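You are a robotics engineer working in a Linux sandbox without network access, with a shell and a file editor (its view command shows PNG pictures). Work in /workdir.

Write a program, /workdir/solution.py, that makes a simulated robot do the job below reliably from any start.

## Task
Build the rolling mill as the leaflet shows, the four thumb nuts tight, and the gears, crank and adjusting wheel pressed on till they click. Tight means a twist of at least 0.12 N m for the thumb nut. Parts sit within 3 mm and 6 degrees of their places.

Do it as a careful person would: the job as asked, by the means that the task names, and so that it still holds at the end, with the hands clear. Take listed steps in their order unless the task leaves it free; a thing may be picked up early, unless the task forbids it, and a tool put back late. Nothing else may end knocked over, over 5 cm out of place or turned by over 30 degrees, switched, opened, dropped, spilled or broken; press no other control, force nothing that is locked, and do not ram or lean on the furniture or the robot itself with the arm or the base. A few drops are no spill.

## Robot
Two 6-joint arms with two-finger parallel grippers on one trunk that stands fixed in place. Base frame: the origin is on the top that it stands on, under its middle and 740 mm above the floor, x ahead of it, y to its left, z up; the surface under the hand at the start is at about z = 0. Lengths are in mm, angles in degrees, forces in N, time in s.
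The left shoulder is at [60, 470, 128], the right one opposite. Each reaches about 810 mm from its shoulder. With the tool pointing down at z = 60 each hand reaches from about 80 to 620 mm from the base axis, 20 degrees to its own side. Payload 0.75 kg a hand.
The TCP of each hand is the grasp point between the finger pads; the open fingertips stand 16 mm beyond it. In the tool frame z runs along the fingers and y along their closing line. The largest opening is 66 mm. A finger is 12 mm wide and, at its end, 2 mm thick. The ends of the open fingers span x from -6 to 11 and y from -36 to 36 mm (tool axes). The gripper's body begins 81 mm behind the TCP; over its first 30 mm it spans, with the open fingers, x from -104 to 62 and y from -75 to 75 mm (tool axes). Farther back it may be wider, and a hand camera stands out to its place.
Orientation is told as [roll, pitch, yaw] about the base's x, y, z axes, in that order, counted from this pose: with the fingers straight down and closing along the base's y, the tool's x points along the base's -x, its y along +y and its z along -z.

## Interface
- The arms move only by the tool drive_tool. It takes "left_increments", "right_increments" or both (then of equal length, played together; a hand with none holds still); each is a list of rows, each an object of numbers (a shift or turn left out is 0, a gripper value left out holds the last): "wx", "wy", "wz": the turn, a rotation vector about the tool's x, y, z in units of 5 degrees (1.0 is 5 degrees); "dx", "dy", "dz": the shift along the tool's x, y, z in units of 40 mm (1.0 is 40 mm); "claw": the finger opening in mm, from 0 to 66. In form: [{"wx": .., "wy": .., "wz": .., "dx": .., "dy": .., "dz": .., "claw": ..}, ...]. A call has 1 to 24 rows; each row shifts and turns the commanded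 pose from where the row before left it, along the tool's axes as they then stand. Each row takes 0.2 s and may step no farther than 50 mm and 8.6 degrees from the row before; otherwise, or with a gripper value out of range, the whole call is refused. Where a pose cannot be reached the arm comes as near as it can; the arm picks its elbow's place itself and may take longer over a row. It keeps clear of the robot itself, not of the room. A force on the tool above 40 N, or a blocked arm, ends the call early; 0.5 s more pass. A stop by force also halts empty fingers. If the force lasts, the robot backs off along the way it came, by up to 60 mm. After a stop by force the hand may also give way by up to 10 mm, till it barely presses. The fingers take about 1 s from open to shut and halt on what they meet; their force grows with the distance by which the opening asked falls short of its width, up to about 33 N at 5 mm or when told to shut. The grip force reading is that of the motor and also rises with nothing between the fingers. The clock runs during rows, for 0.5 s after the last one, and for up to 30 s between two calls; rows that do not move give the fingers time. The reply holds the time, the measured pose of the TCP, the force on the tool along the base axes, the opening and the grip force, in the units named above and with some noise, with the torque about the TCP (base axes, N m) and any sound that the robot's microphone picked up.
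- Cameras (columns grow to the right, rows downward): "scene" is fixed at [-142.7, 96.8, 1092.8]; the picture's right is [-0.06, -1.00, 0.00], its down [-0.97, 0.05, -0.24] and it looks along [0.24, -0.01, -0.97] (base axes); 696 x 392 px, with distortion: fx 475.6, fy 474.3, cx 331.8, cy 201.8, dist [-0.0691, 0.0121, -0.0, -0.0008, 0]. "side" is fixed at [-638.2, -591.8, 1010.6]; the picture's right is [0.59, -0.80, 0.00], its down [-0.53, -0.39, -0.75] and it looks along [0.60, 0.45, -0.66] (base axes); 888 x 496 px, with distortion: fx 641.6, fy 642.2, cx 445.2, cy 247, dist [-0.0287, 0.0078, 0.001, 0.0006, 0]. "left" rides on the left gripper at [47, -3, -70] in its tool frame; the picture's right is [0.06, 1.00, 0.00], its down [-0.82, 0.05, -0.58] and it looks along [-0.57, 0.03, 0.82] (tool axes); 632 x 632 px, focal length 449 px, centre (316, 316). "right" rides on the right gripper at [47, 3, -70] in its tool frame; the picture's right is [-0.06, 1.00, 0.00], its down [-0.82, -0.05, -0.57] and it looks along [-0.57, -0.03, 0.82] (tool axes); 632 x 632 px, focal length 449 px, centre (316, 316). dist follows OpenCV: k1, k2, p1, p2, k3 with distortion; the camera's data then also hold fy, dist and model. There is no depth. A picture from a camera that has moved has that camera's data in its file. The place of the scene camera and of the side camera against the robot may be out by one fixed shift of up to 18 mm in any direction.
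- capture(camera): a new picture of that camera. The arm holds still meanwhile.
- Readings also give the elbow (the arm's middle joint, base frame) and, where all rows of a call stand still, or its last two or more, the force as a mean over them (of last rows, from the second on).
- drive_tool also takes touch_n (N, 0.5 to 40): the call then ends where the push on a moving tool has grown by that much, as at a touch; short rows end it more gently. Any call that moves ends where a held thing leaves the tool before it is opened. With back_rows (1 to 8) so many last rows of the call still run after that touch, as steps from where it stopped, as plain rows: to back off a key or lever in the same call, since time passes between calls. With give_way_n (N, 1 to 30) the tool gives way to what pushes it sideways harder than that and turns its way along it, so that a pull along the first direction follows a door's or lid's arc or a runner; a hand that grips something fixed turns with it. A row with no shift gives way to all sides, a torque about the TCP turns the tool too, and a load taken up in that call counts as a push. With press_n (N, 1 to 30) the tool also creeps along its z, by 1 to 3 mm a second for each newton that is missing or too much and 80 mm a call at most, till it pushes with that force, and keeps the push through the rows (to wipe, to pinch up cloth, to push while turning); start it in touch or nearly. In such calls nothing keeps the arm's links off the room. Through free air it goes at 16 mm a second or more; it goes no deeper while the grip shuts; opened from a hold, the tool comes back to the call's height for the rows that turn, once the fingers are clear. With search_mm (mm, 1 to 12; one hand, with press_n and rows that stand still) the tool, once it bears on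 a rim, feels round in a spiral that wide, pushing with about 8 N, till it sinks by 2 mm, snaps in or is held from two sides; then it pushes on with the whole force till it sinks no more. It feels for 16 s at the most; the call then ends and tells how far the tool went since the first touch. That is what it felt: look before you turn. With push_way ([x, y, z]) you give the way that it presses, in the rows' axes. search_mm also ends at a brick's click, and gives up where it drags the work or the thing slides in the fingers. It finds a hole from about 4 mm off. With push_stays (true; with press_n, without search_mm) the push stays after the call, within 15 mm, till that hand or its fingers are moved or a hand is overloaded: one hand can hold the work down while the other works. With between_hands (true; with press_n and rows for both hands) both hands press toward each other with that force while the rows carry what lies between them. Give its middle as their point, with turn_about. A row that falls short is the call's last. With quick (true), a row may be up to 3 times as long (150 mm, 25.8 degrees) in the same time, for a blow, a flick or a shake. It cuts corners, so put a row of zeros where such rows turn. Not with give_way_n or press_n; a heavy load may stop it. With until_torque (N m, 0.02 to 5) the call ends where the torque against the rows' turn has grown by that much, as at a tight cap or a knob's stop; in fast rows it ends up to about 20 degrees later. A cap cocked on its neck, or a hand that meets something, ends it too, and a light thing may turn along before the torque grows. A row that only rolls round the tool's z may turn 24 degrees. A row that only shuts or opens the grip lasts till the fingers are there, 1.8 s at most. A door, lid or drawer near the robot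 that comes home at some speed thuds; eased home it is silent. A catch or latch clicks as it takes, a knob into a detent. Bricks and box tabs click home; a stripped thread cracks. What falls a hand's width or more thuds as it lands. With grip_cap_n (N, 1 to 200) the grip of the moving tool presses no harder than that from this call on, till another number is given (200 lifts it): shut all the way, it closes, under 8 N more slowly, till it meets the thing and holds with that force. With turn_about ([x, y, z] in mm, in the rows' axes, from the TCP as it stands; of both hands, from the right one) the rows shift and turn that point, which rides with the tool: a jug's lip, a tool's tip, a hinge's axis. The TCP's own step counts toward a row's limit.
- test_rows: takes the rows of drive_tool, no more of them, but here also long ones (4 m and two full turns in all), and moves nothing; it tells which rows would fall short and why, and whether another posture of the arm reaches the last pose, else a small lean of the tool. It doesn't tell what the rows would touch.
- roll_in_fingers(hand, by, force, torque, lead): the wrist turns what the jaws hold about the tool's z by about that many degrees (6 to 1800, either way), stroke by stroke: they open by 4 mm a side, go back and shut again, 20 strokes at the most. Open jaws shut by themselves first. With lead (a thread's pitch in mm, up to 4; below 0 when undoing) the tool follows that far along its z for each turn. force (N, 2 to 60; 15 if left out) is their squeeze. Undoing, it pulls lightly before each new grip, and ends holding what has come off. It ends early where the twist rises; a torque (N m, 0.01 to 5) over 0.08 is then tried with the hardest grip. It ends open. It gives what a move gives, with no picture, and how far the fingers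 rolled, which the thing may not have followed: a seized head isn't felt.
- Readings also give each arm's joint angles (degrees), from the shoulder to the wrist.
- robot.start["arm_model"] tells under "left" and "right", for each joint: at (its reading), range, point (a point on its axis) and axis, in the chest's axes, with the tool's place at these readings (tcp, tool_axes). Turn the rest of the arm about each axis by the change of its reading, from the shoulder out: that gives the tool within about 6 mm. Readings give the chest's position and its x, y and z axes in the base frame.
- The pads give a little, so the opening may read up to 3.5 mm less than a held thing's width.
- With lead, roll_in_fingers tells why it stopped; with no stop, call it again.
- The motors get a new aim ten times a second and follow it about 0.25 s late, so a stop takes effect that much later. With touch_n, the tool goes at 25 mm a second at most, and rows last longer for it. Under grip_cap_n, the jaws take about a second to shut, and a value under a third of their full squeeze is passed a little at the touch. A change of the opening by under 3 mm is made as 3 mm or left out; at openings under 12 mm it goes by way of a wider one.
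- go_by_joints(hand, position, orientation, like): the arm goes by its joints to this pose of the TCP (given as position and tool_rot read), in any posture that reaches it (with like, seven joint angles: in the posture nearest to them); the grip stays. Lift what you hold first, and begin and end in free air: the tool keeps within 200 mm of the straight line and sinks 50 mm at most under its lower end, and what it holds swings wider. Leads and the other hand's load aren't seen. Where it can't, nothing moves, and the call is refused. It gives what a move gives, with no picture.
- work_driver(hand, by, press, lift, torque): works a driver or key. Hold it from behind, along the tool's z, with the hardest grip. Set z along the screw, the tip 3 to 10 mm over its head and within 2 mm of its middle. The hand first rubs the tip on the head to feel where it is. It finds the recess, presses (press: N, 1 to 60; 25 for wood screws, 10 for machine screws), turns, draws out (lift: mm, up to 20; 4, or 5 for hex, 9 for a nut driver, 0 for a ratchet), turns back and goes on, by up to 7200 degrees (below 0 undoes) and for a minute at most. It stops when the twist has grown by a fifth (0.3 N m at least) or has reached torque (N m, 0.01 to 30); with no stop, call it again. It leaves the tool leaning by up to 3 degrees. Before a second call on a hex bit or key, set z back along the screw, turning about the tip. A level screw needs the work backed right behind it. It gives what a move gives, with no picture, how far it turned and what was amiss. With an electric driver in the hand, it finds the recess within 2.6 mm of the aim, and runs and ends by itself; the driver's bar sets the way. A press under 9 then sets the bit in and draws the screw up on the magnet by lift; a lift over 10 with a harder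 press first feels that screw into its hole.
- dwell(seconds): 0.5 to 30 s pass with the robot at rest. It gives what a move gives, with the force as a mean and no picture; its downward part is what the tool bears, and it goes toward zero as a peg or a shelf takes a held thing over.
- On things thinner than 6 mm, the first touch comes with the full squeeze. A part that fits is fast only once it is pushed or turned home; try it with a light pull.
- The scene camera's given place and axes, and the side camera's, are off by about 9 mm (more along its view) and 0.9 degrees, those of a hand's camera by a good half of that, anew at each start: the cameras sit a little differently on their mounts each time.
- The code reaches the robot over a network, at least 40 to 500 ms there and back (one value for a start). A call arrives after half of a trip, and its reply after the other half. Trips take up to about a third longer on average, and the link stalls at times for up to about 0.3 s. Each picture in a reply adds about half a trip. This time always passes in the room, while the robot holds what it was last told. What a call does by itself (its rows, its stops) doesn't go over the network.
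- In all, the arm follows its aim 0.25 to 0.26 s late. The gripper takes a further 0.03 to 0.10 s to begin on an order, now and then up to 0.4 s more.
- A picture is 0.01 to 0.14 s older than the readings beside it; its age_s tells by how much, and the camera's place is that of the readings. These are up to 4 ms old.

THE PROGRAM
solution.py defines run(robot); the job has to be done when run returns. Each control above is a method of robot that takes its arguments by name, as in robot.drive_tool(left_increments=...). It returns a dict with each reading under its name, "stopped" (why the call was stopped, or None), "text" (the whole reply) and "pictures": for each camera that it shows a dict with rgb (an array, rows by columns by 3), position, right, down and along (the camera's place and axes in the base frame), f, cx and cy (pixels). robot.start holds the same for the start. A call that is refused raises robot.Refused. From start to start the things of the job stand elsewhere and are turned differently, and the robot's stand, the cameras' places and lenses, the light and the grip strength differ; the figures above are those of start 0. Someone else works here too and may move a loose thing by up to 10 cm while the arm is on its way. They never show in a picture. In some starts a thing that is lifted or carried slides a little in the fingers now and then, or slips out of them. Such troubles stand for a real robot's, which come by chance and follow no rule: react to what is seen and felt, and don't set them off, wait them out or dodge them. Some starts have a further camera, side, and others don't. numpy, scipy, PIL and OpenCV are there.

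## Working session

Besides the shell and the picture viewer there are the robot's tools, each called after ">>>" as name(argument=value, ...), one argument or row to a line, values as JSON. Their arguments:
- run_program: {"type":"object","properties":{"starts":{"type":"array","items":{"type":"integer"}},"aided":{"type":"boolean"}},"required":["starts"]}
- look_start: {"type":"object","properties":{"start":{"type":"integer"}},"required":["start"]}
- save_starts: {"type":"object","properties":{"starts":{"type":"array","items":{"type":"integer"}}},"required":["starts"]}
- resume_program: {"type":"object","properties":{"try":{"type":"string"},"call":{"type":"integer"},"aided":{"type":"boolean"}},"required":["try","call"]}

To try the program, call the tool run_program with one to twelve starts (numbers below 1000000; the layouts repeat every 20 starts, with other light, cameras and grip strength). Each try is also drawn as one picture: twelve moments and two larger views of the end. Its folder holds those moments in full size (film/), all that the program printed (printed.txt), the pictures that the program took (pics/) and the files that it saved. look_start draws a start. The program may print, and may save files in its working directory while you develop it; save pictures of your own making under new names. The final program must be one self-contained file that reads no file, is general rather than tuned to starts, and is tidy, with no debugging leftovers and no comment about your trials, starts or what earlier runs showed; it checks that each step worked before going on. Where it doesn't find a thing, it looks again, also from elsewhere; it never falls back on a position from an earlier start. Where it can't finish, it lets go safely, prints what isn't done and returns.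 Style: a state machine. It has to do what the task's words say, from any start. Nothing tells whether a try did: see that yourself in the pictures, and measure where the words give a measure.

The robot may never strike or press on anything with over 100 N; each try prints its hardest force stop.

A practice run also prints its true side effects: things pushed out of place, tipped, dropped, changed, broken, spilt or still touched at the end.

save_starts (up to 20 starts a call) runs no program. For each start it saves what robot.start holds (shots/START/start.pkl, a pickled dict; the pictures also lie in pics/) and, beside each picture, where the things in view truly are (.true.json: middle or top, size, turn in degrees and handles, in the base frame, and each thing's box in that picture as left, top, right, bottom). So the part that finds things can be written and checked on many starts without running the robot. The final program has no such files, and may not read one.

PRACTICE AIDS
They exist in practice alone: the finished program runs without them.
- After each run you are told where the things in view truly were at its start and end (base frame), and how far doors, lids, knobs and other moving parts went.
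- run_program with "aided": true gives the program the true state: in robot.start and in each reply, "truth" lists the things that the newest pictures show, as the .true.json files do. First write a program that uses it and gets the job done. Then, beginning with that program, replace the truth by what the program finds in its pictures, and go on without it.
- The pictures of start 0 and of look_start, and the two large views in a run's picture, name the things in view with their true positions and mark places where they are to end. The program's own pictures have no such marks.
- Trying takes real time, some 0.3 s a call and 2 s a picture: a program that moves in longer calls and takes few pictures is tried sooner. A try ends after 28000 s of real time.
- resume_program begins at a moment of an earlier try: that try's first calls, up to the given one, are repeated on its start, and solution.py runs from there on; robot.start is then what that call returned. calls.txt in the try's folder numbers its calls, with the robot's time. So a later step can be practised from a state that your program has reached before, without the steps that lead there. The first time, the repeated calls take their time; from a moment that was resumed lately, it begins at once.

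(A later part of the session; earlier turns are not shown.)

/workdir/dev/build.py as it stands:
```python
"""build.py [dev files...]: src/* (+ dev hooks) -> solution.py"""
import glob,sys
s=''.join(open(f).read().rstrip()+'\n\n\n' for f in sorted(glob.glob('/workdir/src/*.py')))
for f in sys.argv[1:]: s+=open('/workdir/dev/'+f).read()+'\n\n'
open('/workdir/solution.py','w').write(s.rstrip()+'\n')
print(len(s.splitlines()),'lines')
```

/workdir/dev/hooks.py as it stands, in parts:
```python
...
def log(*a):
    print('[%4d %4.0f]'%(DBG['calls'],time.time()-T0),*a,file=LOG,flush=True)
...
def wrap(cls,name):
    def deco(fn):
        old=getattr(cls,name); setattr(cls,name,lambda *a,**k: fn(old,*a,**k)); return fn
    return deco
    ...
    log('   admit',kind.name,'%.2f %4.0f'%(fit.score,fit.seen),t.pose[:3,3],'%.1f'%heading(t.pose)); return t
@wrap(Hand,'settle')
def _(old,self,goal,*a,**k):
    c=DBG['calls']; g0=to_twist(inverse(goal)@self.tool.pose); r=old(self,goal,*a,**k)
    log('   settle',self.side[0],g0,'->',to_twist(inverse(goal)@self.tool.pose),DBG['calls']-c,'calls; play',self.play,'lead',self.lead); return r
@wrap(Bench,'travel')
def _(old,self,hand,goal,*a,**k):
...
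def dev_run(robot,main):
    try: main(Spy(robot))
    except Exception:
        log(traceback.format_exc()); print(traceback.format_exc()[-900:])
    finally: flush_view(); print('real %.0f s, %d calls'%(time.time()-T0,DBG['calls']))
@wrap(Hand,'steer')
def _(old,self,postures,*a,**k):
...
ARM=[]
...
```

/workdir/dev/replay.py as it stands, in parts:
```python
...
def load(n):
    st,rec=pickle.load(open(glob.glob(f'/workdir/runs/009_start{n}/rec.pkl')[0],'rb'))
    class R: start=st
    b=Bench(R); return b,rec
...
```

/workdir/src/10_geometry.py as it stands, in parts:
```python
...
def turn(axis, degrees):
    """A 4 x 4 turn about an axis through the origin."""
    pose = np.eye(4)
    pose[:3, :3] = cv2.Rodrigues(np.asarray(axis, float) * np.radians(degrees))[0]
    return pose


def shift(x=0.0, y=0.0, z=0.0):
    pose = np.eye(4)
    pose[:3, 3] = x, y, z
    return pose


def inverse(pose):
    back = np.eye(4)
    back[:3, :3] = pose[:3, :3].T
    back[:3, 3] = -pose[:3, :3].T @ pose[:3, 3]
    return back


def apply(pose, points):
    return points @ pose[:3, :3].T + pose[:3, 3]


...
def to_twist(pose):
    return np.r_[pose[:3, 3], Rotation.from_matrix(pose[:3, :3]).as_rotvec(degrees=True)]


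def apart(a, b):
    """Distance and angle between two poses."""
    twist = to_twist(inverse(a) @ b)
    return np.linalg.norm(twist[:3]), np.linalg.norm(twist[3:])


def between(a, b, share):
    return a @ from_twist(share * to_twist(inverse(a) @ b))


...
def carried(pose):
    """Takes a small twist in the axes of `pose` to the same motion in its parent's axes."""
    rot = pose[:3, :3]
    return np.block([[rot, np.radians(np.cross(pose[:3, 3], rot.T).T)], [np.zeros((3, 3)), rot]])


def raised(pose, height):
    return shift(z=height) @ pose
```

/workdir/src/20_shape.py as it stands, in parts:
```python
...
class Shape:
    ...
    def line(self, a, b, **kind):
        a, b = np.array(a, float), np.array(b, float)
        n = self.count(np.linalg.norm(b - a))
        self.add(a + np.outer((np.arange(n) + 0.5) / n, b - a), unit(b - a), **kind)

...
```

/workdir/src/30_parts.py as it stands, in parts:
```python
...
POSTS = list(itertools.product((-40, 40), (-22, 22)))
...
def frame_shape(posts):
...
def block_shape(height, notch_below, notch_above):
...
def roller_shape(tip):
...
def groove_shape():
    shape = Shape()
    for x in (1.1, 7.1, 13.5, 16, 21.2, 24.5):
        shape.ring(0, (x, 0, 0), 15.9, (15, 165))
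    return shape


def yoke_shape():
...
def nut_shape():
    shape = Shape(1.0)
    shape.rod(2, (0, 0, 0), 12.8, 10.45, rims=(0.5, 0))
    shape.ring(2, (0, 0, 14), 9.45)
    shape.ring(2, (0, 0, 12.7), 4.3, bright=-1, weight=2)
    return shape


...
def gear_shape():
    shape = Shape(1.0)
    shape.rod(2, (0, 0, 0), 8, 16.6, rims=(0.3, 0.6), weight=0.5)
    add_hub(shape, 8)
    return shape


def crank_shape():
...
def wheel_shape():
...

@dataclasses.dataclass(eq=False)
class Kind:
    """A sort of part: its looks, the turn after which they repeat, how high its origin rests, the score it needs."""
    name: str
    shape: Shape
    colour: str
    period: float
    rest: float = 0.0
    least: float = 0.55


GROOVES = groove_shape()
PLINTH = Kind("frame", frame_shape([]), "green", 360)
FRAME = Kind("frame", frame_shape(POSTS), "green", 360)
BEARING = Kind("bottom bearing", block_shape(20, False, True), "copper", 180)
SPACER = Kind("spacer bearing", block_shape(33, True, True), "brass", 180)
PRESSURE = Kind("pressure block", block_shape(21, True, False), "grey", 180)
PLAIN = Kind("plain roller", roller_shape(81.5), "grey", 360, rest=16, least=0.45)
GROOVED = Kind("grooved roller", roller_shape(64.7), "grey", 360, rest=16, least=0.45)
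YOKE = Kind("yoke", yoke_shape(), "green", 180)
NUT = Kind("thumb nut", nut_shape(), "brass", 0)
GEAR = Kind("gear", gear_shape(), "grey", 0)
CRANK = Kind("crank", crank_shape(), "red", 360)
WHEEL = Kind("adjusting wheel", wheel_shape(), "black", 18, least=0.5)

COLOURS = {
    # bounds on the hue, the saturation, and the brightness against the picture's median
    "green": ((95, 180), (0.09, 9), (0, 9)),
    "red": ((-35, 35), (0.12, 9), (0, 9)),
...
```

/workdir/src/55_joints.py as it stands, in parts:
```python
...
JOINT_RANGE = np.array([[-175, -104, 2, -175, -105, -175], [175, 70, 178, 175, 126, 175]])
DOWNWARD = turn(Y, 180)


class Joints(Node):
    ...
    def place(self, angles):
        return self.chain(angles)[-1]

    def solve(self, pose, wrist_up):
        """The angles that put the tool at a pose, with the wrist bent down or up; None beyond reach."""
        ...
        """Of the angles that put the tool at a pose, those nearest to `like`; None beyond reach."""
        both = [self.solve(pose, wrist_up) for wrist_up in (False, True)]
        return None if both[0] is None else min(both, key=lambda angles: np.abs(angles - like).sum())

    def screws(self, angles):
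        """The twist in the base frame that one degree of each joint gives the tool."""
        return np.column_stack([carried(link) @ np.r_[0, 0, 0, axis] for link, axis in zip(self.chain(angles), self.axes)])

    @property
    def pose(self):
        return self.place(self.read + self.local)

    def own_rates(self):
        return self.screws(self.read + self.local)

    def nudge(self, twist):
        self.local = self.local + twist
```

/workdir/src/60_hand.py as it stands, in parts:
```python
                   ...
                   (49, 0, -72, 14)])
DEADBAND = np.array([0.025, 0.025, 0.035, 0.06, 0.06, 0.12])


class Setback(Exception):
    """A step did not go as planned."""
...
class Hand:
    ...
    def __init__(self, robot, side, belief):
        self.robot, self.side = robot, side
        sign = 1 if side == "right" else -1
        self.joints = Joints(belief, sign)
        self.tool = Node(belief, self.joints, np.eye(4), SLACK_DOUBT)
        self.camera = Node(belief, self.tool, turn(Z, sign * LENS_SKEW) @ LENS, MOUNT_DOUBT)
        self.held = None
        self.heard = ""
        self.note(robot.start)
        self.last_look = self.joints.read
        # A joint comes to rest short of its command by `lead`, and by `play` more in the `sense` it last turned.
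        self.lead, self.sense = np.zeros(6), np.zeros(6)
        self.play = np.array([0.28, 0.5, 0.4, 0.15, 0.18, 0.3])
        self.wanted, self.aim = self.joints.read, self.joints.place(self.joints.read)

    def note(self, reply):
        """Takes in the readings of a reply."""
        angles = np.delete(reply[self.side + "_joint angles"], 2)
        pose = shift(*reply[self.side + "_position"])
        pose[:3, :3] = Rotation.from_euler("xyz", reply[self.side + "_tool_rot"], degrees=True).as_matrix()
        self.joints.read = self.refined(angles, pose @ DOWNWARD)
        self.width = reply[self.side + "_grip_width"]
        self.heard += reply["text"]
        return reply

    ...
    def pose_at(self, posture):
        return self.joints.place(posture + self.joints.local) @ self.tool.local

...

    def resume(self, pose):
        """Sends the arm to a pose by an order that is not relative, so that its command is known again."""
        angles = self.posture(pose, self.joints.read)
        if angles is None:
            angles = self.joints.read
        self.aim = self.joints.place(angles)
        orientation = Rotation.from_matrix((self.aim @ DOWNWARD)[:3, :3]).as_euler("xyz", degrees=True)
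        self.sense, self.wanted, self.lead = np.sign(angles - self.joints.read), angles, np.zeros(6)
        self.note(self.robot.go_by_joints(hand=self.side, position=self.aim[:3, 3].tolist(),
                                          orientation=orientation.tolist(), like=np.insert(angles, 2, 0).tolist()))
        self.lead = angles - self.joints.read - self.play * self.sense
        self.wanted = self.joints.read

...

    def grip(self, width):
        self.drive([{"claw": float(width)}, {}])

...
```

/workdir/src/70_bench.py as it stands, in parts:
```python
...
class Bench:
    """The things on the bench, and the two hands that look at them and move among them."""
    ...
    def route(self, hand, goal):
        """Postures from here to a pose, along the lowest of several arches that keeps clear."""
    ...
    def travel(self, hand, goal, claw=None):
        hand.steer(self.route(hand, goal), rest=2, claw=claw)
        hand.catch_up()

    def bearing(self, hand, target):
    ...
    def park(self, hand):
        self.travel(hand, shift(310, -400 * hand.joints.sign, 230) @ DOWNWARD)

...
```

```bash
cd /workdir && python3 - <<'E'
p='/workdir/src/55_joints.py'; s=open(p).read()
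s=s.replace('''DOWNWARD = turn(Y, 180)
''','''STIFFNESS = np.array([0.75, 2.4, 2.4, 0.2, 0.65, 0.2])  # N m a degree
DOWNWARD = turn(Y, 180)
''')
s=s.replace('''    @property
    def pose(self):''','''    def yielding(self, angles, force, behind=0.0):
        """By how much the joints give way to a force that acts so far behind the TCP."""
        point = apply(self.place(angles), -behind * Z)
        return np.r_[np.degrees(force), np.cross(point, force)] @ self.screws(angles) / 1000 / STIFFNESS

    @property
    def pose(self):''')
open(p,'w').write(s)

p='/workdir/src/60_hand.py'; s=open(p).read()
s=s.replace('''DEADBAND = np.array([0.025, 0.025, 0.035, 0.06, 0.06, 0.12])
''','''HAND_WEIGHT = 4.6
LEAST_PLAY = np.array([0.23, 0.12, 0.1, 0.08, 0.1, 0.25])
# What it costs to start a joint at all and to turn it back, against squared errors in units of their tolerance.
START_COST = np.array([0.3, 0.3, 0.3, 0.03, 0.03, 0.1])
TURN_BACK_COST = np.array([1.5, 2.5, 2.5, 0.2, 0.2, 0.8])
SUBSETS = np.array(list(itertools.product((False, True), repeat=6)))
''')
i=s.index('        # A joint comes to rest short'); j=s.index('    def note(self')
s=s[:i]+'''        # A joint is commanded beyond where it is wanted: by its sag, by the `slack` of its friction, by a learned `lead`.
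        self.wanted, self.slack, self.lead = self.joints.read, np.zeros(6), np.zeros(6)
        self.force = np.zeros(3)
        self.aim = self.joints.place(self.joints.read)

'''+s[j:]
i=s.index('    def resume(self'); j=s.index('    def grip(self')
s=s[:i]+'''    def sag(self, posture):
        weight = 0 if self.held is None else self.held.kind.weight
        return self.joints.yielding(posture, -HAND_WEIGHT * Z, 100) + self.joints.yielding(posture, -weight * Z - self.force)

    def play(self, posture):
        """How far each joint's command may stray before the joint follows it."""
        return LEAST_PLAY + 0.6 * np.abs(self.joints.yielding(posture, -HAND_WEIGHT * Z, 100))

    def resume(self, pose):
        """Sends the arm to a pose by an order that is not relative, so that its command is known again."""
        angles = self.posture(pose, self.joints.read)
        if angles is None:
            angles = self.joints.read
        self.force = np.zeros(3)
        self.wanted, self.lead = angles, np.zeros(6)
        self.slack = np.clip(angles - self.joints.read, -self.play(angles), self.play(angles))
        command = angles - self.sag(angles) + self.slack
        self.aim = self.joints.place(command)
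        orientation = Rotation.from_matrix((self.aim @ DOWNWARD)[:3, :3]).as_euler("xyz", degrees=True)
        self.note(self.robot.go_by_joints(hand=self.side, position=self.aim[:3, 3].tolist(),
                                          orientation=orientation.tolist(), like=np.insert(command, 2, 0).tolist()))
        self.catch_up()

    def drive(self, rows, **options):
        for first in range(0, len(rows), 24):
            reply = self.note(self.robot.drive_tool(**{self.side + "_increments": rows[first:first + 24]}, **options))
            if reply["stopped"] or "out of reach" in reply["text"]:
                self.aim, self.wanted = self.joints.place(self.joints.read), self.joints.read
                raise Setback(f"the {self.side} arm was stopped: {reply['stopped'] or 'out of reach'}")

    def rows_to(self, posture):
        """The rows that command the arm on to a posture."""
        self.wanted = posture
        aim = self.joints.place(posture - self.sag(posture) + self.slack + self.lead)
        gap, angle = apart(self.aim, aim)
        count = int(max(gap / 49, angle / 8.4)) + 1
        rows = []
        for pose in [between(self.aim, aim, (k + 1) / count) for k in range(count)]:
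            twist = to_twist(inverse(self.aim) @ pose) / [40, 40, 40, 5, 5, 5]
            rows.append(dict(zip(("dx", "dy", "dz", "wx", "wy", "wz"), twist.tolist())))
            self.aim = pose
        return rows

    def steer(self, postures, claw=None):
        """Plays a path through free air."""
        rows = []
        for posture in postures:
            play = self.play(posture)
            self.slack = np.clip(self.slack + 4 * (posture - self.wanted), -play, play)
            rows += self.rows_to(posture)
        if claw is not None:
            rows[0]["claw"] = float(claw)
        self.drive(rows + [{}])
        self.catch_up()

    def catch_up(self):
        """Learns by how much the joints trail where they are wanted."""
        self.lead = np.clip(self.lead + self.wanted - self.joints.read, -4, 4)
        self.wanted = self.joints.read

    def glide(self, goal, step=15, claw=None):
        """Goes straight to a pose through free air."""
        start = self.pose_at(self.wanted)
        gap, angle = apart(start, goal)
        count = int(max(gap / step, angle / 6)) + 1
        postures = [self.wanted]
        for k in range(count):
            postures.append(self.posture(between(start, goal, (k + 1) / count), postures[-1]))
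            if postures[-1] is None:
                raise Setback(f"a pose is out of the {self.side} arm's reach")
        self.steer(postures[1:], claw)

    @property
    def work(self):
        """What has to be in the right place, in the tool's axes: the held part, else the tool."""
        return np.eye(4) if self.held is None else self.held.local

    def error(self, goal, posture=None):
        """The twist that takes the work to where it is with the tool at `goal`."""
        pose = self.tool.pose if posture is None else self.pose_at(posture)
        return to_twist(inverse(pose @ self.work) @ goal @ self.work)

    def inch(self, goal, tolerance):
        """A short move toward a pose, by those joints that friction hinders least; tells their steps."""
        start, play = self.wanted, self.play(self.wanted)
        error = self.error(goal, start) / tolerance
        rates = carried(inverse(self.pose_at(start) @ self.work)) @ self.joints.screws(start + self.joints.local) / tolerance[:, None]
        free = rates * SUBSETS[:, None, :]
        steps = np.linalg.solve(free.transpose(0, 2, 1) @ free + 0.05 * np.eye(6), (error @ free)[..., None])[..., 0]
        loose = np.clip(0.5 - 0.5 * np.sign(steps) * self.slack / play, 0, 1)
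        costs = np.sum((steps @ rates.T - error) ** 2 + SUBSETS * (START_COST + loose * TURN_BACK_COST), axis=1)
        step = steps[np.argmin(costs)]
        sense = np.sign(step)
        self.slack = self.slack + sense * np.maximum(0.6 * play - sense * self.slack, 0)
        count = int(apart(self.pose_at(start), goal)[0] / 3) + 2
        self.drive(sum((self.rows_to(start + step * (k + 1) / count) for k in range(count)), []) + [{}])
        return step

    def settle(self, goal, tolerance, tries=8):
        """Corrects in small moves through free air till the work is within a tolerance; tells whether it is."""
        for _ in range(tries):
            if np.abs(self.error(goal) / tolerance).max() < 1.3:
                return True
            before = self.joints.read
            step = self.inch(goal, tolerance)
            self.catch_up()
            sense, play = np.sign(step), self.play(before)
            stuck = (step != 0) & ((self.joints.read - before) * sense < 0.4 * np.abs(step))
            shortfall = np.where((step != 0) & ~stuck, sense * play - self.slack, 0)
            self.slack, self.lead = self.slack + shortfall + 0.15 * play * sense * stuck, self.lead - shortfall
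        return np.abs(self.error(goal) / tolerance).max() < 1.3

    def feed(self, goal, step, tolerance):
        """Goes straight to a pose in touch with something, till it is held up; tells how far short it stays."""
        start = self.pose_at(self.wanted)
        way, count = -(goal @ self.work)[:3, 2], int(apart(start, goal)[0] / step) + 1
        depth = (goal - start)[:3, 3] @ way
        for k in reversed(range(count)):
            stage = shift(*(-way * depth * k / count)) @ goal
            self.inch(stage, tolerance)
            if (self.pose_at(self.wanted) - self.tool.pose)[:3, 3] @ way > 4.5:
                break
        return (goal - self.tool.pose)[:3, 3] @ way

'''+s[j:]
open(p,'w').write(s)

p='/workdir/src/70_bench.py'; s=open(p).read()
s=s.replace('''        hand.steer(self.route(hand, goal), rest=2, claw=claw)
        hand.catch_up()
''','''        hand.steer(self.route(hand, goal), claw)
''')
open(p,'w').write(s)

p='/workdir/src/30_parts.py'; s=open(p).read()
i=s.index('@dataclasses.dataclass(eq=False)\nclass Kind'); j=s.index('COLOURS = {')
s=s[:i]+'''@dataclasses.dataclass(eq=False)
class Kind:
    """A sort of part: its looks, the turn after which they repeat, its weight, how high its origin rests, and
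    the score that a fit of it needs."""
    name: str
    shape: Shape
    colour: str
    period: float
    weight: float = 0.0
    rest: float = 0.0
    least: float = 0.55


GROOVES = groove_shape()
PLINTH = Kind("frame", frame_shape([]), "green", 360)
FRAME = Kind("frame", frame_shape(POSTS), "green", 360)
BEARING = Kind("bottom bearing", block_shape(20, False, True), "copper", 180, 1.4)
SPACER = Kind("spacer bearing", block_shape(33, True, True), "brass", 180, 2.2)
PRESSURE = Kind("pressure block", block_shape(21, True, False), "grey", 180, 1.4)
PLAIN = Kind("plain roller", roller_shape(81.5), "grey", 360, 4.2, rest=16, least=0.45)
GROOVED = Kind("grooved roller", roller_shape(64.7), "grey", 360, 4.0, rest=16, least=0.45)
YOKE = Kind("yoke", yoke_shape(), "green", 180, 3.0)
NUT = Kind("thumb nut", nut_shape(), "brass", 0, 0.3)
GEAR = Kind("gear", gear_shape(), "grey", 0, 0.5)
CRANK = Kind("crank", crank_shape(), "red", 360, 0.6)
WHEEL = Kind("adjusting wheel", wheel_shape(), "black", 18, 0.4, least=0.5)

'''+s[j:]
open(p,'w').write(s)

p='/workdir/dev/hooks.py'; s=open(p).read()
i=s.index("@wrap(Hand,'settle')"); j=s.index("@wrap(Bench,'travel')")
s=s[:i]+'''@wrap(Hand,'settle')
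def _(old,self,goal,*a,**k):
    c=DBG['calls']; g0=self.error(goal); r=old(self,goal,*a,**k)
    log('   settle',self.side[0],g0.round(1),'->',self.error(goal).round(1),DBG['calls']-c,'calls',r); return r
'''+s[j:]
i=s.index("@wrap(Hand,'steer')"); j=s.index("ARM=[]")
s=s[:i]+'''@wrap(Hand,'drive')
def _(old,self,*a,**k):
    try: return old(self,*a,**k)
    finally:
        r=DBG['last']; ARM.append((DBG['calls'],self.side,DBG.get('state'),self.held.kind.name if self.held else None,self.wanted+self.lead+self.slack-self.sag(self.wanted),self.joints.read,np.sign(self.slack),self.wanted,r.get(self.side+'_wrist_force'),r.get(self.side+'_wrist_torque'),self.lead))
        if DBG.get('feeding'): log('     feed lag',self.error(self.pose_at(self.wanted)).round(1),'dq',(self.wanted-self.joints.read).round(1),'F',r.get(self.side+'_wrist_force'))
'''+s[j:]
open(p,'w').write(s)
E
cat > dev/x_fric.py <<'E'
def main(robot):
    b=Bench(robot); L,h=b.hands['left'],b.hands['right']; rng=np.random.default_rng(int(h.joints.read[0]*10)%1000)
    for x in (L,h): x.resume(raised(x.tool.pose,20))
    b.park(L); tol=np.array([.3,.3,1.,.3,.3,.3]); out=[]
    for k in range(10):
        T=shift(rng.uniform(130,220),rng.uniform(-110,-10),190)@turn(Z,rng.uniform(-30,130))@DOWNWARD
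        if h.posture(raised(T,30)) is None: continue
        b.travel(h,shift(*rng.uniform(-60,60,1),-60,60)@T); b.travel(h,raised(T,25)); e0=h.error(raised(T,25)); c=DBG['calls']
        h.settle(raised(T,12),tol,1); h.settle(raised(T,6),tol,1); ok=h.settle(raised(T,2),tol); e1=h.error(raised(T,2)); n=DBG['calls']-c
        h.inch(raised(T,-.5),tol); e2=h.error(raised(T,-.5)); h.inch(raised(T,-3),tol); e3=h.error(raised(T,-3)); h.catch_up()
        print(e0[:3].round(1),n,ok,e1.round(1),e2[:3].round(1),e3[:3].round(1))
    pickle.dump(ARM,open('arm.pkl','wb'))
def run(robot): dev_run(robot,main)
E
python3 dev/build.py hooks.py x_fric.py
```

```text
1522 lines
```

>>> run_program(
  starts=[20,26],
)

```text
start 20: the program ran to its end; ended at 222 s after 136 calls; force stops 0; side effects: none; picture: runs/014_start20/film.png
truly, at the start (base frame, mm): mill frame middle [129.0, 60.0, 73.0], turned -80.0 degrees; bottom bearing middle [68.0, 297.0, 16.0], turned -90.0 degrees; bottom bearing middle [153.0, 297.0, 16.0], turned -90.0 degrees; spacer bearing middle [68.0, 245.0, 23.0], turned -90.0 degrees; spacer bearing middle [153.0, 245.0, 23.0], turned -90.0 degrees; pressure block middle [67.0, 193.0, 17.0], turned -90.0 degrees; pressure block middle [152.0, 193.0, 17.0], turned -90.0 degrees; plain roller middle [210.0, -248.0, 22.0], turned -5.0 degrees; grooved roller middle [276.0, -246.0, 22.0], turned -5.0 degrees; yoke middle [234.0, 244.0, 22.0], turned -90.0 degrees; thumb nut middle [36.0, -149.0, 13.0], turned -95.0 degrees; thumb nut middle [31.0, -201.0, 13.0], turned -95.0 degrees; thumb nut middle [26.0, -252.0, 13.0], turned -95.0 degrees; thumb nut middle [21.0, -304.0, 13.0], turned -95.0 degrees; gear middle [151.0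, -163.0, 13.0], turned -95.0 degrees; gear middle [145.0, -229.0, 13.0], turned -95.0 degrees
truly, at the end (base frame, mm): mill frame middle [129.0, 60.0, 73.0], turned -80.0 degrees; bottom bearing middle [68.0, 297.0, 16.0], turned -90.0 degrees; bottom bearing middle [153.0, 297.0, 16.0], turned -90.0 degrees; spacer bearing middle [68.0, 245.0, 23.0], turned -90.0 degrees; spacer bearing middle [153.0, 245.0, 23.0], turned -90.0 degrees; pressure block middle [67.0, 193.0, 17.0], turned -90.0 degrees; pressure block middle [152.0, 193.0, 17.0], turned -90.0 degrees; plain roller middle [210.0, -248.0, 22.0], turned -5.0 degrees; grooved roller middle [276.0, -246.0, 22.0], turned -5.0 degrees; yoke middle [234.0, 244.0, 22.0], turned -90.0 degrees; thumb nut middle [36.0, -149.0, 13.0], turned -95.0 degrees; thumb nut middle [31.0, -201.0, 13.0], turned -95.0 degrees; thumb nut middle [26.0, -252.0, 13.0], turned -95.0 degrees; thumb nut middle [21.0, -304.0, 13.0], turned -95.0 degrees; gear middle [151.0, -163.0, 13.0], turned -95.0 degrees; gear middle [145.0, -229.0, 13.0], turned -95.0 degrees
[2.2 0.1 1.6] 7 True [-0.1  0.   0.  -0.1 -0.1  0.3] [-0.1 -1.4  1.6] [ 0.9 -1.3  0.6]
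[-1.6 -0.   1.3] 10 False [ 0.2 -0.1  0.1  0.4  0.6 -0.1] [-0.1  0.7 -0.3] [ 0.4 -0.4  0.9]
[-0.2  0.6 -2.7] 8 True [ 0.3  0.1 -0.2  0.1  0.1 -0. ] [0.6 0.5 0.6] [0.5 0.3 1.1]
[ 1.2 -0.1 -1.9] 10 False [-0.  -0.1  0.6  0.5  0.2  0.1] [1.4 1.3 2.7] [1.  1.2 1.4]
[-1.   1.6  0.1] 10 False [-0.6  0.6  0.   0.3 -0.1  0.1] [0.6 0.2 0.5] [ 1.  -0.5  1.1]
[ 0.4 -1.4 -0.1] 10 False [ 0.2 -0.4  0.  -0.4 -0.1  0.3] [-0.2  1.3 -1.4] [-0.2  1.3 -1.3]
[-2.7 -1.  -0.1] 10 False [-0.1 -1.9 -0.1 -0.3  0.  -0.1] [ 0.3 -1.6  2.3] [ 1.  -1.9  1.9]
[-1.3 -1.2 -3.6] 10 False [ 0.3 -1.4  0.3  0.8  0.2 -0.2] [ 0.9 -1.1  0.8] [ 1.1 -0.8  1.9]
[-0.6 -0.  -0.3] 10 False [ 0.3 -0.6 -1.7 -0.6 -0.   0. ] [ 0.3  0.9 -2.2] [ 0.3  0.5 -1.6]
[-1.7  0.  -3.3] 8 True [-0.  -0.4  0.1 -0.1 -0.3 -0.3] [-0.2  1.2  0.7] [-0.1  0.9  1.1]
real 202 s, 136 calls

start 26: the program ran to its end; ended at 200 s after 120 calls; force stops 0; side effects: none; picture: runs/014_start26/film.png
truly, at the start (base frame, mm): mill frame middle [169.0, -1.0, 73.0], turned -61.0 degrees; bottom bearing middle [69.0, 294.0, 16.0], turned -103.0 degrees; bottom bearing middle [152.0, 275.0, 16.0], turned -103.0 degrees; spacer bearing middle [58.0, 243.0, 23.0], turned -103.0 degrees; spacer bearing middle [141.0, 225.0, 23.0], turned -103.0 degrees; pressure block middle [47.0, 192.0, 17.0], turned -103.0 degrees; pressure block middle [130.0, 174.0, 17.0], turned -103.0 degrees; plain roller middle [216.0, -251.0, 22.0], turned -3.0 degrees; grooved roller middle [282.0, -246.0, 22.0], turned -3.0 degrees; yoke middle [220.0, 207.0, 22.0], turned -103.0 degrees; thumb nut middle [38.0, -158.0, 13.0], turned -93.0 degrees; thumb nut middle [36.0, -210.0, 13.0], turned -93.0 degrees; thumb nut middle [33.0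, -262.0, 13.0], turned -93.0 degrees; thumb nut middle [30.0, -314.0, 13.0], turned -93.0 degrees; gear middle [154.0, -169.0, 13.0], turned -93.0 degrees; gear middle [150.0, -234.0, 13.0], turned -93.0 degrees
truly, at the end (base frame, mm): mill frame middle [169.0, -1.0, 73.0], turned -61.0 degrees; bottom bearing middle [69.0, 294.0, 16.0], turned -103.0 degrees; bottom bearing middle [152.0, 275.0, 16.0], turned -103.0 degrees; spacer bearing middle [58.0, 243.0, 23.0], turned -103.0 degrees; spacer bearing middle [141.0, 225.0, 23.0], turned -103.0 degrees; pressure block middle [47.0, 192.0, 17.0], turned -103.0 degrees; pressure block middle [130.0, 174.0, 17.0], turned -103.0 degrees; plain roller middle [216.0, -251.0, 22.0], turned -3.0 degrees; grooved roller middle [282.0, -246.0, 22.0], turned -3.0 degrees; yoke middle [220.0, 207.0, 22.0], turned -103.0 degrees; thumb nut middle [38.0, -158.0, 13.0], turned -93.0 degrees; thumb nut middle [36.0, -210.0, 13.0], turned -93.0 degrees; thumb nut middle [33.0, -262.0, 13.0], turned -93.0 degrees; thumb nut middle [30.0, -314.0, 13.0], turned -93.0 degrees; gear middle [154.0, -169.0, 13.0], turned -93.0 degrees; gear middle [150.0, -234.0, 13.0], turned -93.0 degrees
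[ 0.9  0.6 -0.4] 4 True [-0.2 -0.2 -0.1 -0.2  0.2 -0.2] [ 0.2 -0.4  0.6] [ 0.  -0.3  1.8]
[-0.6 -0.9  0. ] 6 True [-0.3 -0.  -0.4 -0.2  0.1 -0.3] [-0.2  0.9  0.1] [-0.4  0.8  0.4]
[ 0.8 -1.5 -1.8] 6 True [ 0.1 -0.3 -0.8 -0.3  0.3  0.1] [0.7 0.1 1.1] [0.7 0.4 1.3]
[ 0.9 -0.4 -2.3] 10 False [ 1.8 -1.1  0.9  1.1  0.2 -0. ] [-0.1  0.   0.3] [0.1 0.1 0.2]
[0.4 0.2 0.1] 3 True [-0.   0.1  0.2 -0.3  0.1  0.1] [-0.  -0.2 -2.5] [ 0.1  0.1 -2.6]
[0.3 0.1 1.8] 10 False [-0.4 -0.2  0.3  0.5  0.4  0. ] [1.2 2.2 1.3] [1.5 2.  1.8]
[-0.9  1.   1.2] 10 False [ 0.5  0.1  0.9 -0.2 -0.5 -0.1] [-1.2 -0.7 -1.5] [-1.3 -0.7 -1.2]
[ 0.4 -0.   0.9] 10 False [ 1.1  0.5  1.2 -0.4  0.1 -0.2] [-0.7 -0.7 -1.8] [-0.9 -0.8 -2.1]
[-1.6  0.5  0.3] 8 True [-0.1  0.3  1.  -0.2  0.1  0.2] [-0.6 -1.5  1.1] [-0.4 -0.8 -1.2]
[0.9 0.2 1.1] 10 False [-0.8 -1.1 -0.   0.8 -0.8  0.2] [0.4 1.4 0.6] [0.3 0.7 1.5]
real 180 s, 120 calls
```

```bash
cd /workdir && python3 - <<'E'
import pickle,numpy as np
np.set_printoptions(precision=2,suppress=True,linewidth=200,formatter={'float':lambda v:'%5.2f'%v if abs(v)>.004 else '    .'})
A=[a for a in pickle.load(open('runs/014_start20/arm.pkl','rb')) if a[1]=='right']
for p,a in list(zip(A,A[1:]))[38:82]: print(a[0],'dcmd',a[4]-p[4],' dread',a[5]-p[5])
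E
```

```text
43 dcmd [    .     .  2.82  0.20 -1.64     .]  dread [-0.05  0.12  2.24  0.10 -1.44 -0.05]
44 dcmd [    .     .  0.85  0.07 -1.20     .]  dread [ 0.05  0.05  0.56 -0.00 -1.24  0.05]
45 dcmd [    .     .  0.99  0.01 -0.66     .]  dread [-0.07 -0.03  0.87     . -0.52 -0.07]
46 dcmd [    .     .  0.17  0.10 -0.21     .]  dread [ 0.03  0.10  0.20 -0.06 -0.17  0.03]
47 dcmd [    .     .     .  0.11 -0.04     .]  dread [-0.00 -0.02  0.08     . -0.06 -0.00]
48 dcmd [    .     .     .  0.13 -0.06     .]  dread [-0.01     .  0.23  0.19 -0.29 -0.01]
49 dcmd [    . -1.28     . -0.20 -0.07     .]  dread [-0.01 -0.18  0.04 -0.06  0.27 -0.01]
50 dcmd [    . -0.11     .     . -0.40     .]  dread [-0.00 -0.22  0.08  0.09 -0.52 -0.01]
51 dcmd [    .     .     . -0.07     .     .]  dread [    .     . -0.05     .  0.05  0.10]
52 dcmd [    .     .     . -0.08     .     .]  dread [    .     . -0.04     .  0.04     .]
53 dcmd [    .     .  0.58 -0.08 -0.57     .]  dread [-0.05 -0.01  0.10 -0.41 -0.37 -0.03]
54 dcmd [    .     .  0.48     . -0.50     .]  dread [ 0.02 -0.05  0.80     . -0.75  0.02]
55 dcmd [ 6.84 -13.17  6.38  0.05  7.83 16.00]  dread [ 6.82 -13.11  5.84 -0.08  7.96 15.41]
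56 dcmd [-5.45 15.31 -13.52  0.22 -1.89 -4.97]  dread [-5.26 13.75 -11.88  0.43 -2.13 -4.23]
57 dcmd [ 0.64  0.38  2.65 -0.48 -2.09 -0.24]  dread [ 0.10  0.59  1.74 -0.12 -2.14 -0.31]
58 dcmd [ 0.19     .  1.03 -0.21 -0.77     .]  dread [ 0.34  0.30  0.68 -0.61 -0.63  0.03]
59 dcmd [-0.54 -1.48  1.37  0.54 -1.22     .]  dread [-0.01 -0.43  1.69  0.61 -1.61 -0.12]
60 dcmd [-0.22 -0.21     . -0.30     .     .]  dread [-0.29 -0.06  0.07     . -0.01 -0.09]
61 dcmd [    . -0.28     .  0.16 -0.06     .]  dread [ 0.03 -0.32 -0.04 -0.22  0.37  0.04]
62 dcmd [    .     .  0.15  0.21 -0.59     .]  dread [-0.05 -0.01 -0.01  0.15 -0.53 -0.06]
63 dcmd [    .     .  0.23  0.16 -0.05     .]  dread [-0.01 -0.04  0.05 -0.01 -0.23 -0.01]
64 dcmd [    .     .  0.33  0.20     .     .]  dread [ 0.01 -0.03  0.16  0.41 -0.02     .]
65 dcmd [    .     .     . -0.38  0.30     .]  dread [-0.03 -0.31  0.68 -0.30 -0.09 -0.03]
66 dcmd [    .  1.72 -1.91  0.28  0.86     .]  dread [ 0.01  0.51 -0.91  0.06  0.71  0.01]
67 dcmd [    .  0.30     .  0.05 -0.30     .]  dread [-0.03  0.43 -0.26  0.01  0.05 -0.03]
68 dcmd [    .  0.25     .     .  0.17     .]  dread [ 0.03  0.38 -0.21  0.06  0.13  0.03]
69 dcmd [ 6.12 -27.02 22.44 -0.56  4.18 46.05]  dread [ 5.45 -26.26 21.24 -0.38  4.55 45.06]
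70 dcmd [-6.14 14.94 -10.22     . -4.90 -5.91]  dread [-5.68 14.25 -9.60  0.04 -4.74 -4.98]
71 dcmd [    .     .  3.17 -0.05 -2.13 -0.42]  dread [-0.03  0.07  2.51 -0.05 -2.17 -0.13]
72 dcmd [    .     .  1.02  0.19 -1.18 -0.36]  dread [ 0.11     .  0.94  0.16 -1.09 -0.10]
73 dcmd [    .     .  0.84 -0.45 -0.96 -0.14]  dread [-0.05  0.01  1.16 -0.12 -1.43 -0.24]
74 dcmd [    .     . -1.03 -0.12  0.62     .]  dread [-0.01  0.02 -0.24 -0.24  0.55 -0.48]
75 dcmd [    .     . -0.16  0.28     .  0.96]  dread [-0.01  0.04 -0.09     .  0.05  0.69]
76 dcmd [    .     . -0.11  0.16     .     .]  dread [ 0.02 -0.05 -0.38 -0.02  0.20  0.12]
77 dcmd [    .  0.18     .  0.15  0.12     .]  dread [-0.02     . -0.02  0.13 -0.04  0.06]
78 dcmd [    .  0.27     .  0.06  0.20 -0.73]  dread [ 0.04  0.31 -0.07  0.18  0.15 -0.18]
79 dcmd [-0.11     .     .  0.00  0.14 -0.23]  dread [ 0.00 -0.04  0.05     . -0.01 -0.10]
80 dcmd [-0.03     .     . -0.34  0.10     .]  dread [-0.04  0.05 -0.01 -0.13  0.02 -0.33]
81 dcmd [    .     .  1.21     . -0.65     .]  dread [ 0.03 -0.02  0.78 -0.14 -0.38  0.04]
82 dcmd [    .     .  0.48     . -0.55     .]  dread [-0.02 -0.01  0.47  0.04 -0.56 -0.02]
83 dcmd [ 1.09  5.53 -20.52  0.32 13.73 -37.83]  dread [ 0.44  5.63 -19.83  0.26 13.68 -37.76]
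84 dcmd [ 7.77  9.44 -7.35 -0.26 -2.50  8.05]  dread [ 8.08  9.23 -6.95 -0.12 -2.31  7.26]
85 dcmd [-0.67     .  3.17     . -2.56  0.29]  dread [-0.16  0.26  1.68 -0.13 -2.10  0.43]
86 dcmd [-0.08     .  1.51 -0.01 -1.13     .]  dread [-0.04     .  2.27  0.02 -1.77  0.06]
```

```bash
cd /workdir && cat > dev/x_fric.py <<'E'
def main(robot):
    b=Bench(robot); L,h=b.hands['left'],b.hands['right']; D={}
    for x in (L,h): x.resume(raised(x.tool.pose,20))
    b.park(L); T=shift(170,-20,215)@turn(Z,70)@DOWNWARD; b.travel(h,T)
    q0=h.joints.read; c=h.joints.solve(h.aim,False)
    def rec(name,r):
        h.note(r); D.setdefault(name,[]).append(np.r_[h.joints.solve(h.aim,False)-q0,h.joints.read-q0,r['t']])
    def rows(name,d):
        nonlocal c; c=c+d; aim=h.joints.place(c); tw=to_twist(inverse(h.aim)@aim)/[40,40,40,5,5,5]; h.aim=aim
        rec(name,robot.drive_tool(right_increments=[dict(zip(("dx","dy","dz","wx","wy","wz"),tw.tolist())),{}]))
    def joints(name,d):
        nonlocal c; c=c+d; h.aim=h.joints.place(c); o=Rotation.from_matrix((h.aim@DOWNWARD)[:3,:3]).as_euler("xyz",degrees=True)
        rec(name,robot.go_by_joints(hand='right',position=h.aim[:3,3].tolist(),orientation=o.tolist(),like=np.insert(c,2,0).tolist()))
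    E=np.eye(6)
    try:
        for k in range(22): rows('j5',.05*E[4])
        for k in range(22): rows('j4',.05*E[3])
        for k in range(14): rows('j6',.4*E[5])
        for k in range(20): rows('all',-.1*np.ones(6))
        for k in range(20): joints('Jall',-.1*np.ones(6))
        for k in range(14): joints('J6',.4*E[5])
    finally: pickle.dump(D,open('d.pkl','wb'))
def run(robot): dev_run(robot,main)
E
python3 dev/build.py hooks.py x_fric.py; cat > dev/dplot.py <<'E'
import pickle,numpy as np,cv2,sys
D=pickle.load(open(sys.argv[1]+'/d.pkl','rb'))
V=np.vstack([np.array(v) for v in D.values()]); H=150; w=1400//len(V); im=np.full((H*6,1440,3),255,np.uint8); i=0
for k,v in D.items():
    v=np.array(v); cv2.line(im,(20+i*w,0),(20+i*w,2000),(0,0,0)); cv2.putText(im,k,(22+i*w,12),0,.45,(0,0,0))
    for j in range(6):
        s=min(70,130/(np.ptp(v[:,j])+.01))
        for c,col in((j,(0,0,255)),(6+j,(200,0,0))):
            P=np.c_[20+w*(i+np.arange(len(v))),H*(j+.5)-(v[:,c]-v[:,c].mean())*s].astype(np.int32)
            cv2.polylines(im,[P],False,col,1,cv2.LINE_AA); [cv2.circle(im,tuple(p),2,col,-1) for p in P.tolist() if c>5]
    i+=len(v)
cv2.imwrite('/tmp/m.png',im)
E
```

```text
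1532 lines
```

>>> run_program(
  starts=[20],
)

```text
start 20: the program ran to its end; ended at 135 s after 116 calls; force stops 0; side effects: none; picture: runs/015_start20/film.png
truly, at the start (base frame, mm): mill frame middle [129.0, 60.0, 73.0], turned -80.0 degrees; bottom bearing middle [68.0, 297.0, 16.0], turned -90.0 degrees; bottom bearing middle [153.0, 297.0, 16.0], turned -90.0 degrees; spacer bearing middle [68.0, 245.0, 23.0], turned -90.0 degrees; spacer bearing middle [153.0, 245.0, 23.0], turned -90.0 degrees; pressure block middle [67.0, 193.0, 17.0], turned -90.0 degrees; pressure block middle [152.0, 193.0, 17.0], turned -90.0 degrees; plain roller middle [210.0, -248.0, 22.0], turned -5.0 degrees; grooved roller middle [276.0, -246.0, 22.0], turned -5.0 degrees; yoke middle [234.0, 244.0, 22.0], turned -90.0 degrees; thumb nut middle [36.0, -149.0, 13.0], turned -95.0 degrees; thumb nut middle [31.0, -201.0, 13.0], turned -95.0 degrees; thumb nut middle [26.0, -252.0, 13.0], turned -95.0 degrees; thumb nut middle [21.0, -304.0, 13.0], turned -95.0 degrees; gear middle [151.0, -163.0, 13.0], turned -95.0 degrees; gear middle [145.0, -229.0, 13.0], turned -95.0 degrees
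truly, at the end (base frame, mm): mill frame middle [129.0, 60.0, 73.0], turned -80.0 degrees; bottom bearing middle [68.0, 297.0, 16.0], turned -90.0 degrees; bottom bearing middle [153.0, 297.0, 16.0], turned -90.0 degrees; spacer bearing middle [68.0, 245.0, 23.0], turned -90.0 degrees; spacer bearing middle [153.0, 245.0, 23.0], turned -90.0 degrees; pressure block middle [67.0, 193.0, 17.0], turned -90.0 degrees; pressure block middle [152.0, 193.0, 17.0], turned -90.0 degrees; plain roller middle [210.0, -248.0, 22.0], turned -5.0 degrees; grooved roller middle [276.0, -246.0, 22.0], turned -5.0 degrees; yoke middle [234.0, 244.0, 22.0], turned -90.0 degrees; thumb nut middle [36.0, -149.0, 13.0], turned -95.0 degrees; thumb nut middle [31.0, -201.0, 13.0], turned -95.0 degrees; thumb nut middle [26.0, -252.0, 13.0], turned -95.0 degrees; thumb nut middle [21.0, -304.0, 13.0], turned -95.0 degrees; gear middle [151.0, -163.0, 13.0], turned -95.0 degrees; gear middle [145.0, -229.0, 13.0], turned -95.0 degrees
real 156 s, 116 calls
```

```bash
cd /workdir && python3 dev/dplot.py runs/015_start20
```

```text
(no output)
```

View /tmp/m.png

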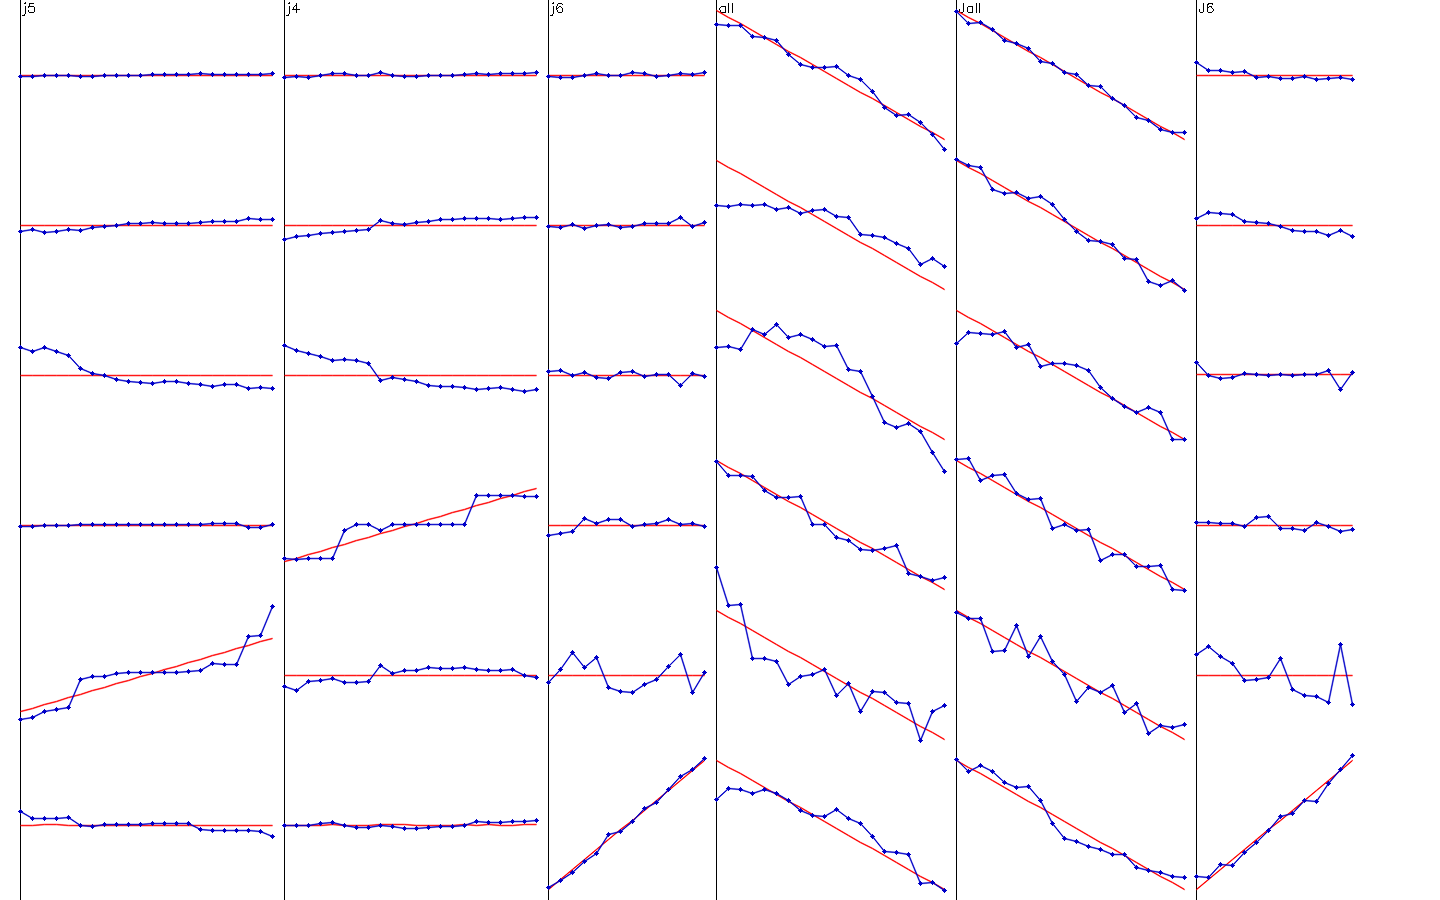

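```bash
cd /workdir && cat > dev/x_fric.py <<'E'
def main(robot):
    b=Bench(robot); L,h=b.hands['left'],b.hands['right']; rng=np.random.default_rng(int(h.joints.read[0]*10)%1000)
    for x in (L,h): x.resume(raised(x.tool.pose,20))
    b.park(L); tol=np.array([.5,.5,1.5,.5,.5,.5]); out=[]
    def catch(g):
        e=g*(h.wanted-h.joints.read); h.lead=h.lead+e; h.wanted=h.wanted-e
    def plain(goal,k,n=1):
        q=h.posture(goal,h.wanted); p=h.play(q); q0=h.wanted
        h.slack=np.clip(h.slack+k*(q-q0),-p,p); h.drive(sum((h.rows_to(q0+(q-q0)*(i+1)/n) for i in range(n)),[])+[{}])
    V={'lsq1':(lambda g:h.inch(g,tol),1),'lsq.6':(lambda g:h.inch(g,tol),.6),'slack2':(lambda g:plain(g,2),.6),'cart':(lambda g:plain(g,0),.8),'slack1slow':(lambda g:plain(g,1,5),.6)}
    for k in range(4):
      for name,(move,g) in V.items():
        while 1:
            T=shift(rng.uniform(130,220),rng.uniform(-110,0),185)@turn(Z,rng.uniform(-30,130))@DOWNWARD
            if h.posture(raised(T,34)) is not None: break
        b.travel(h,raised(T,30)); e=[]
        for z in (22,16,12,9,6,3.5,1,-1.5,-4):
            move(raised(T,z)); e.append(np.r_[(raised(T,z)-h.tool.pose)[:3,3],h.error(raised(T,z))[3:]])
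            if z>0: catch(g)
        out.append((name,np.array(e))); h.catch_up(); h.glide(raised(T,30))
    pickle.dump(out,open('d.pkl','wb'))
def run(robot): dev_run(robot,main)
E
python3 dev/build.py hooks.py x_fric.py
```

```text
1531 lines
```

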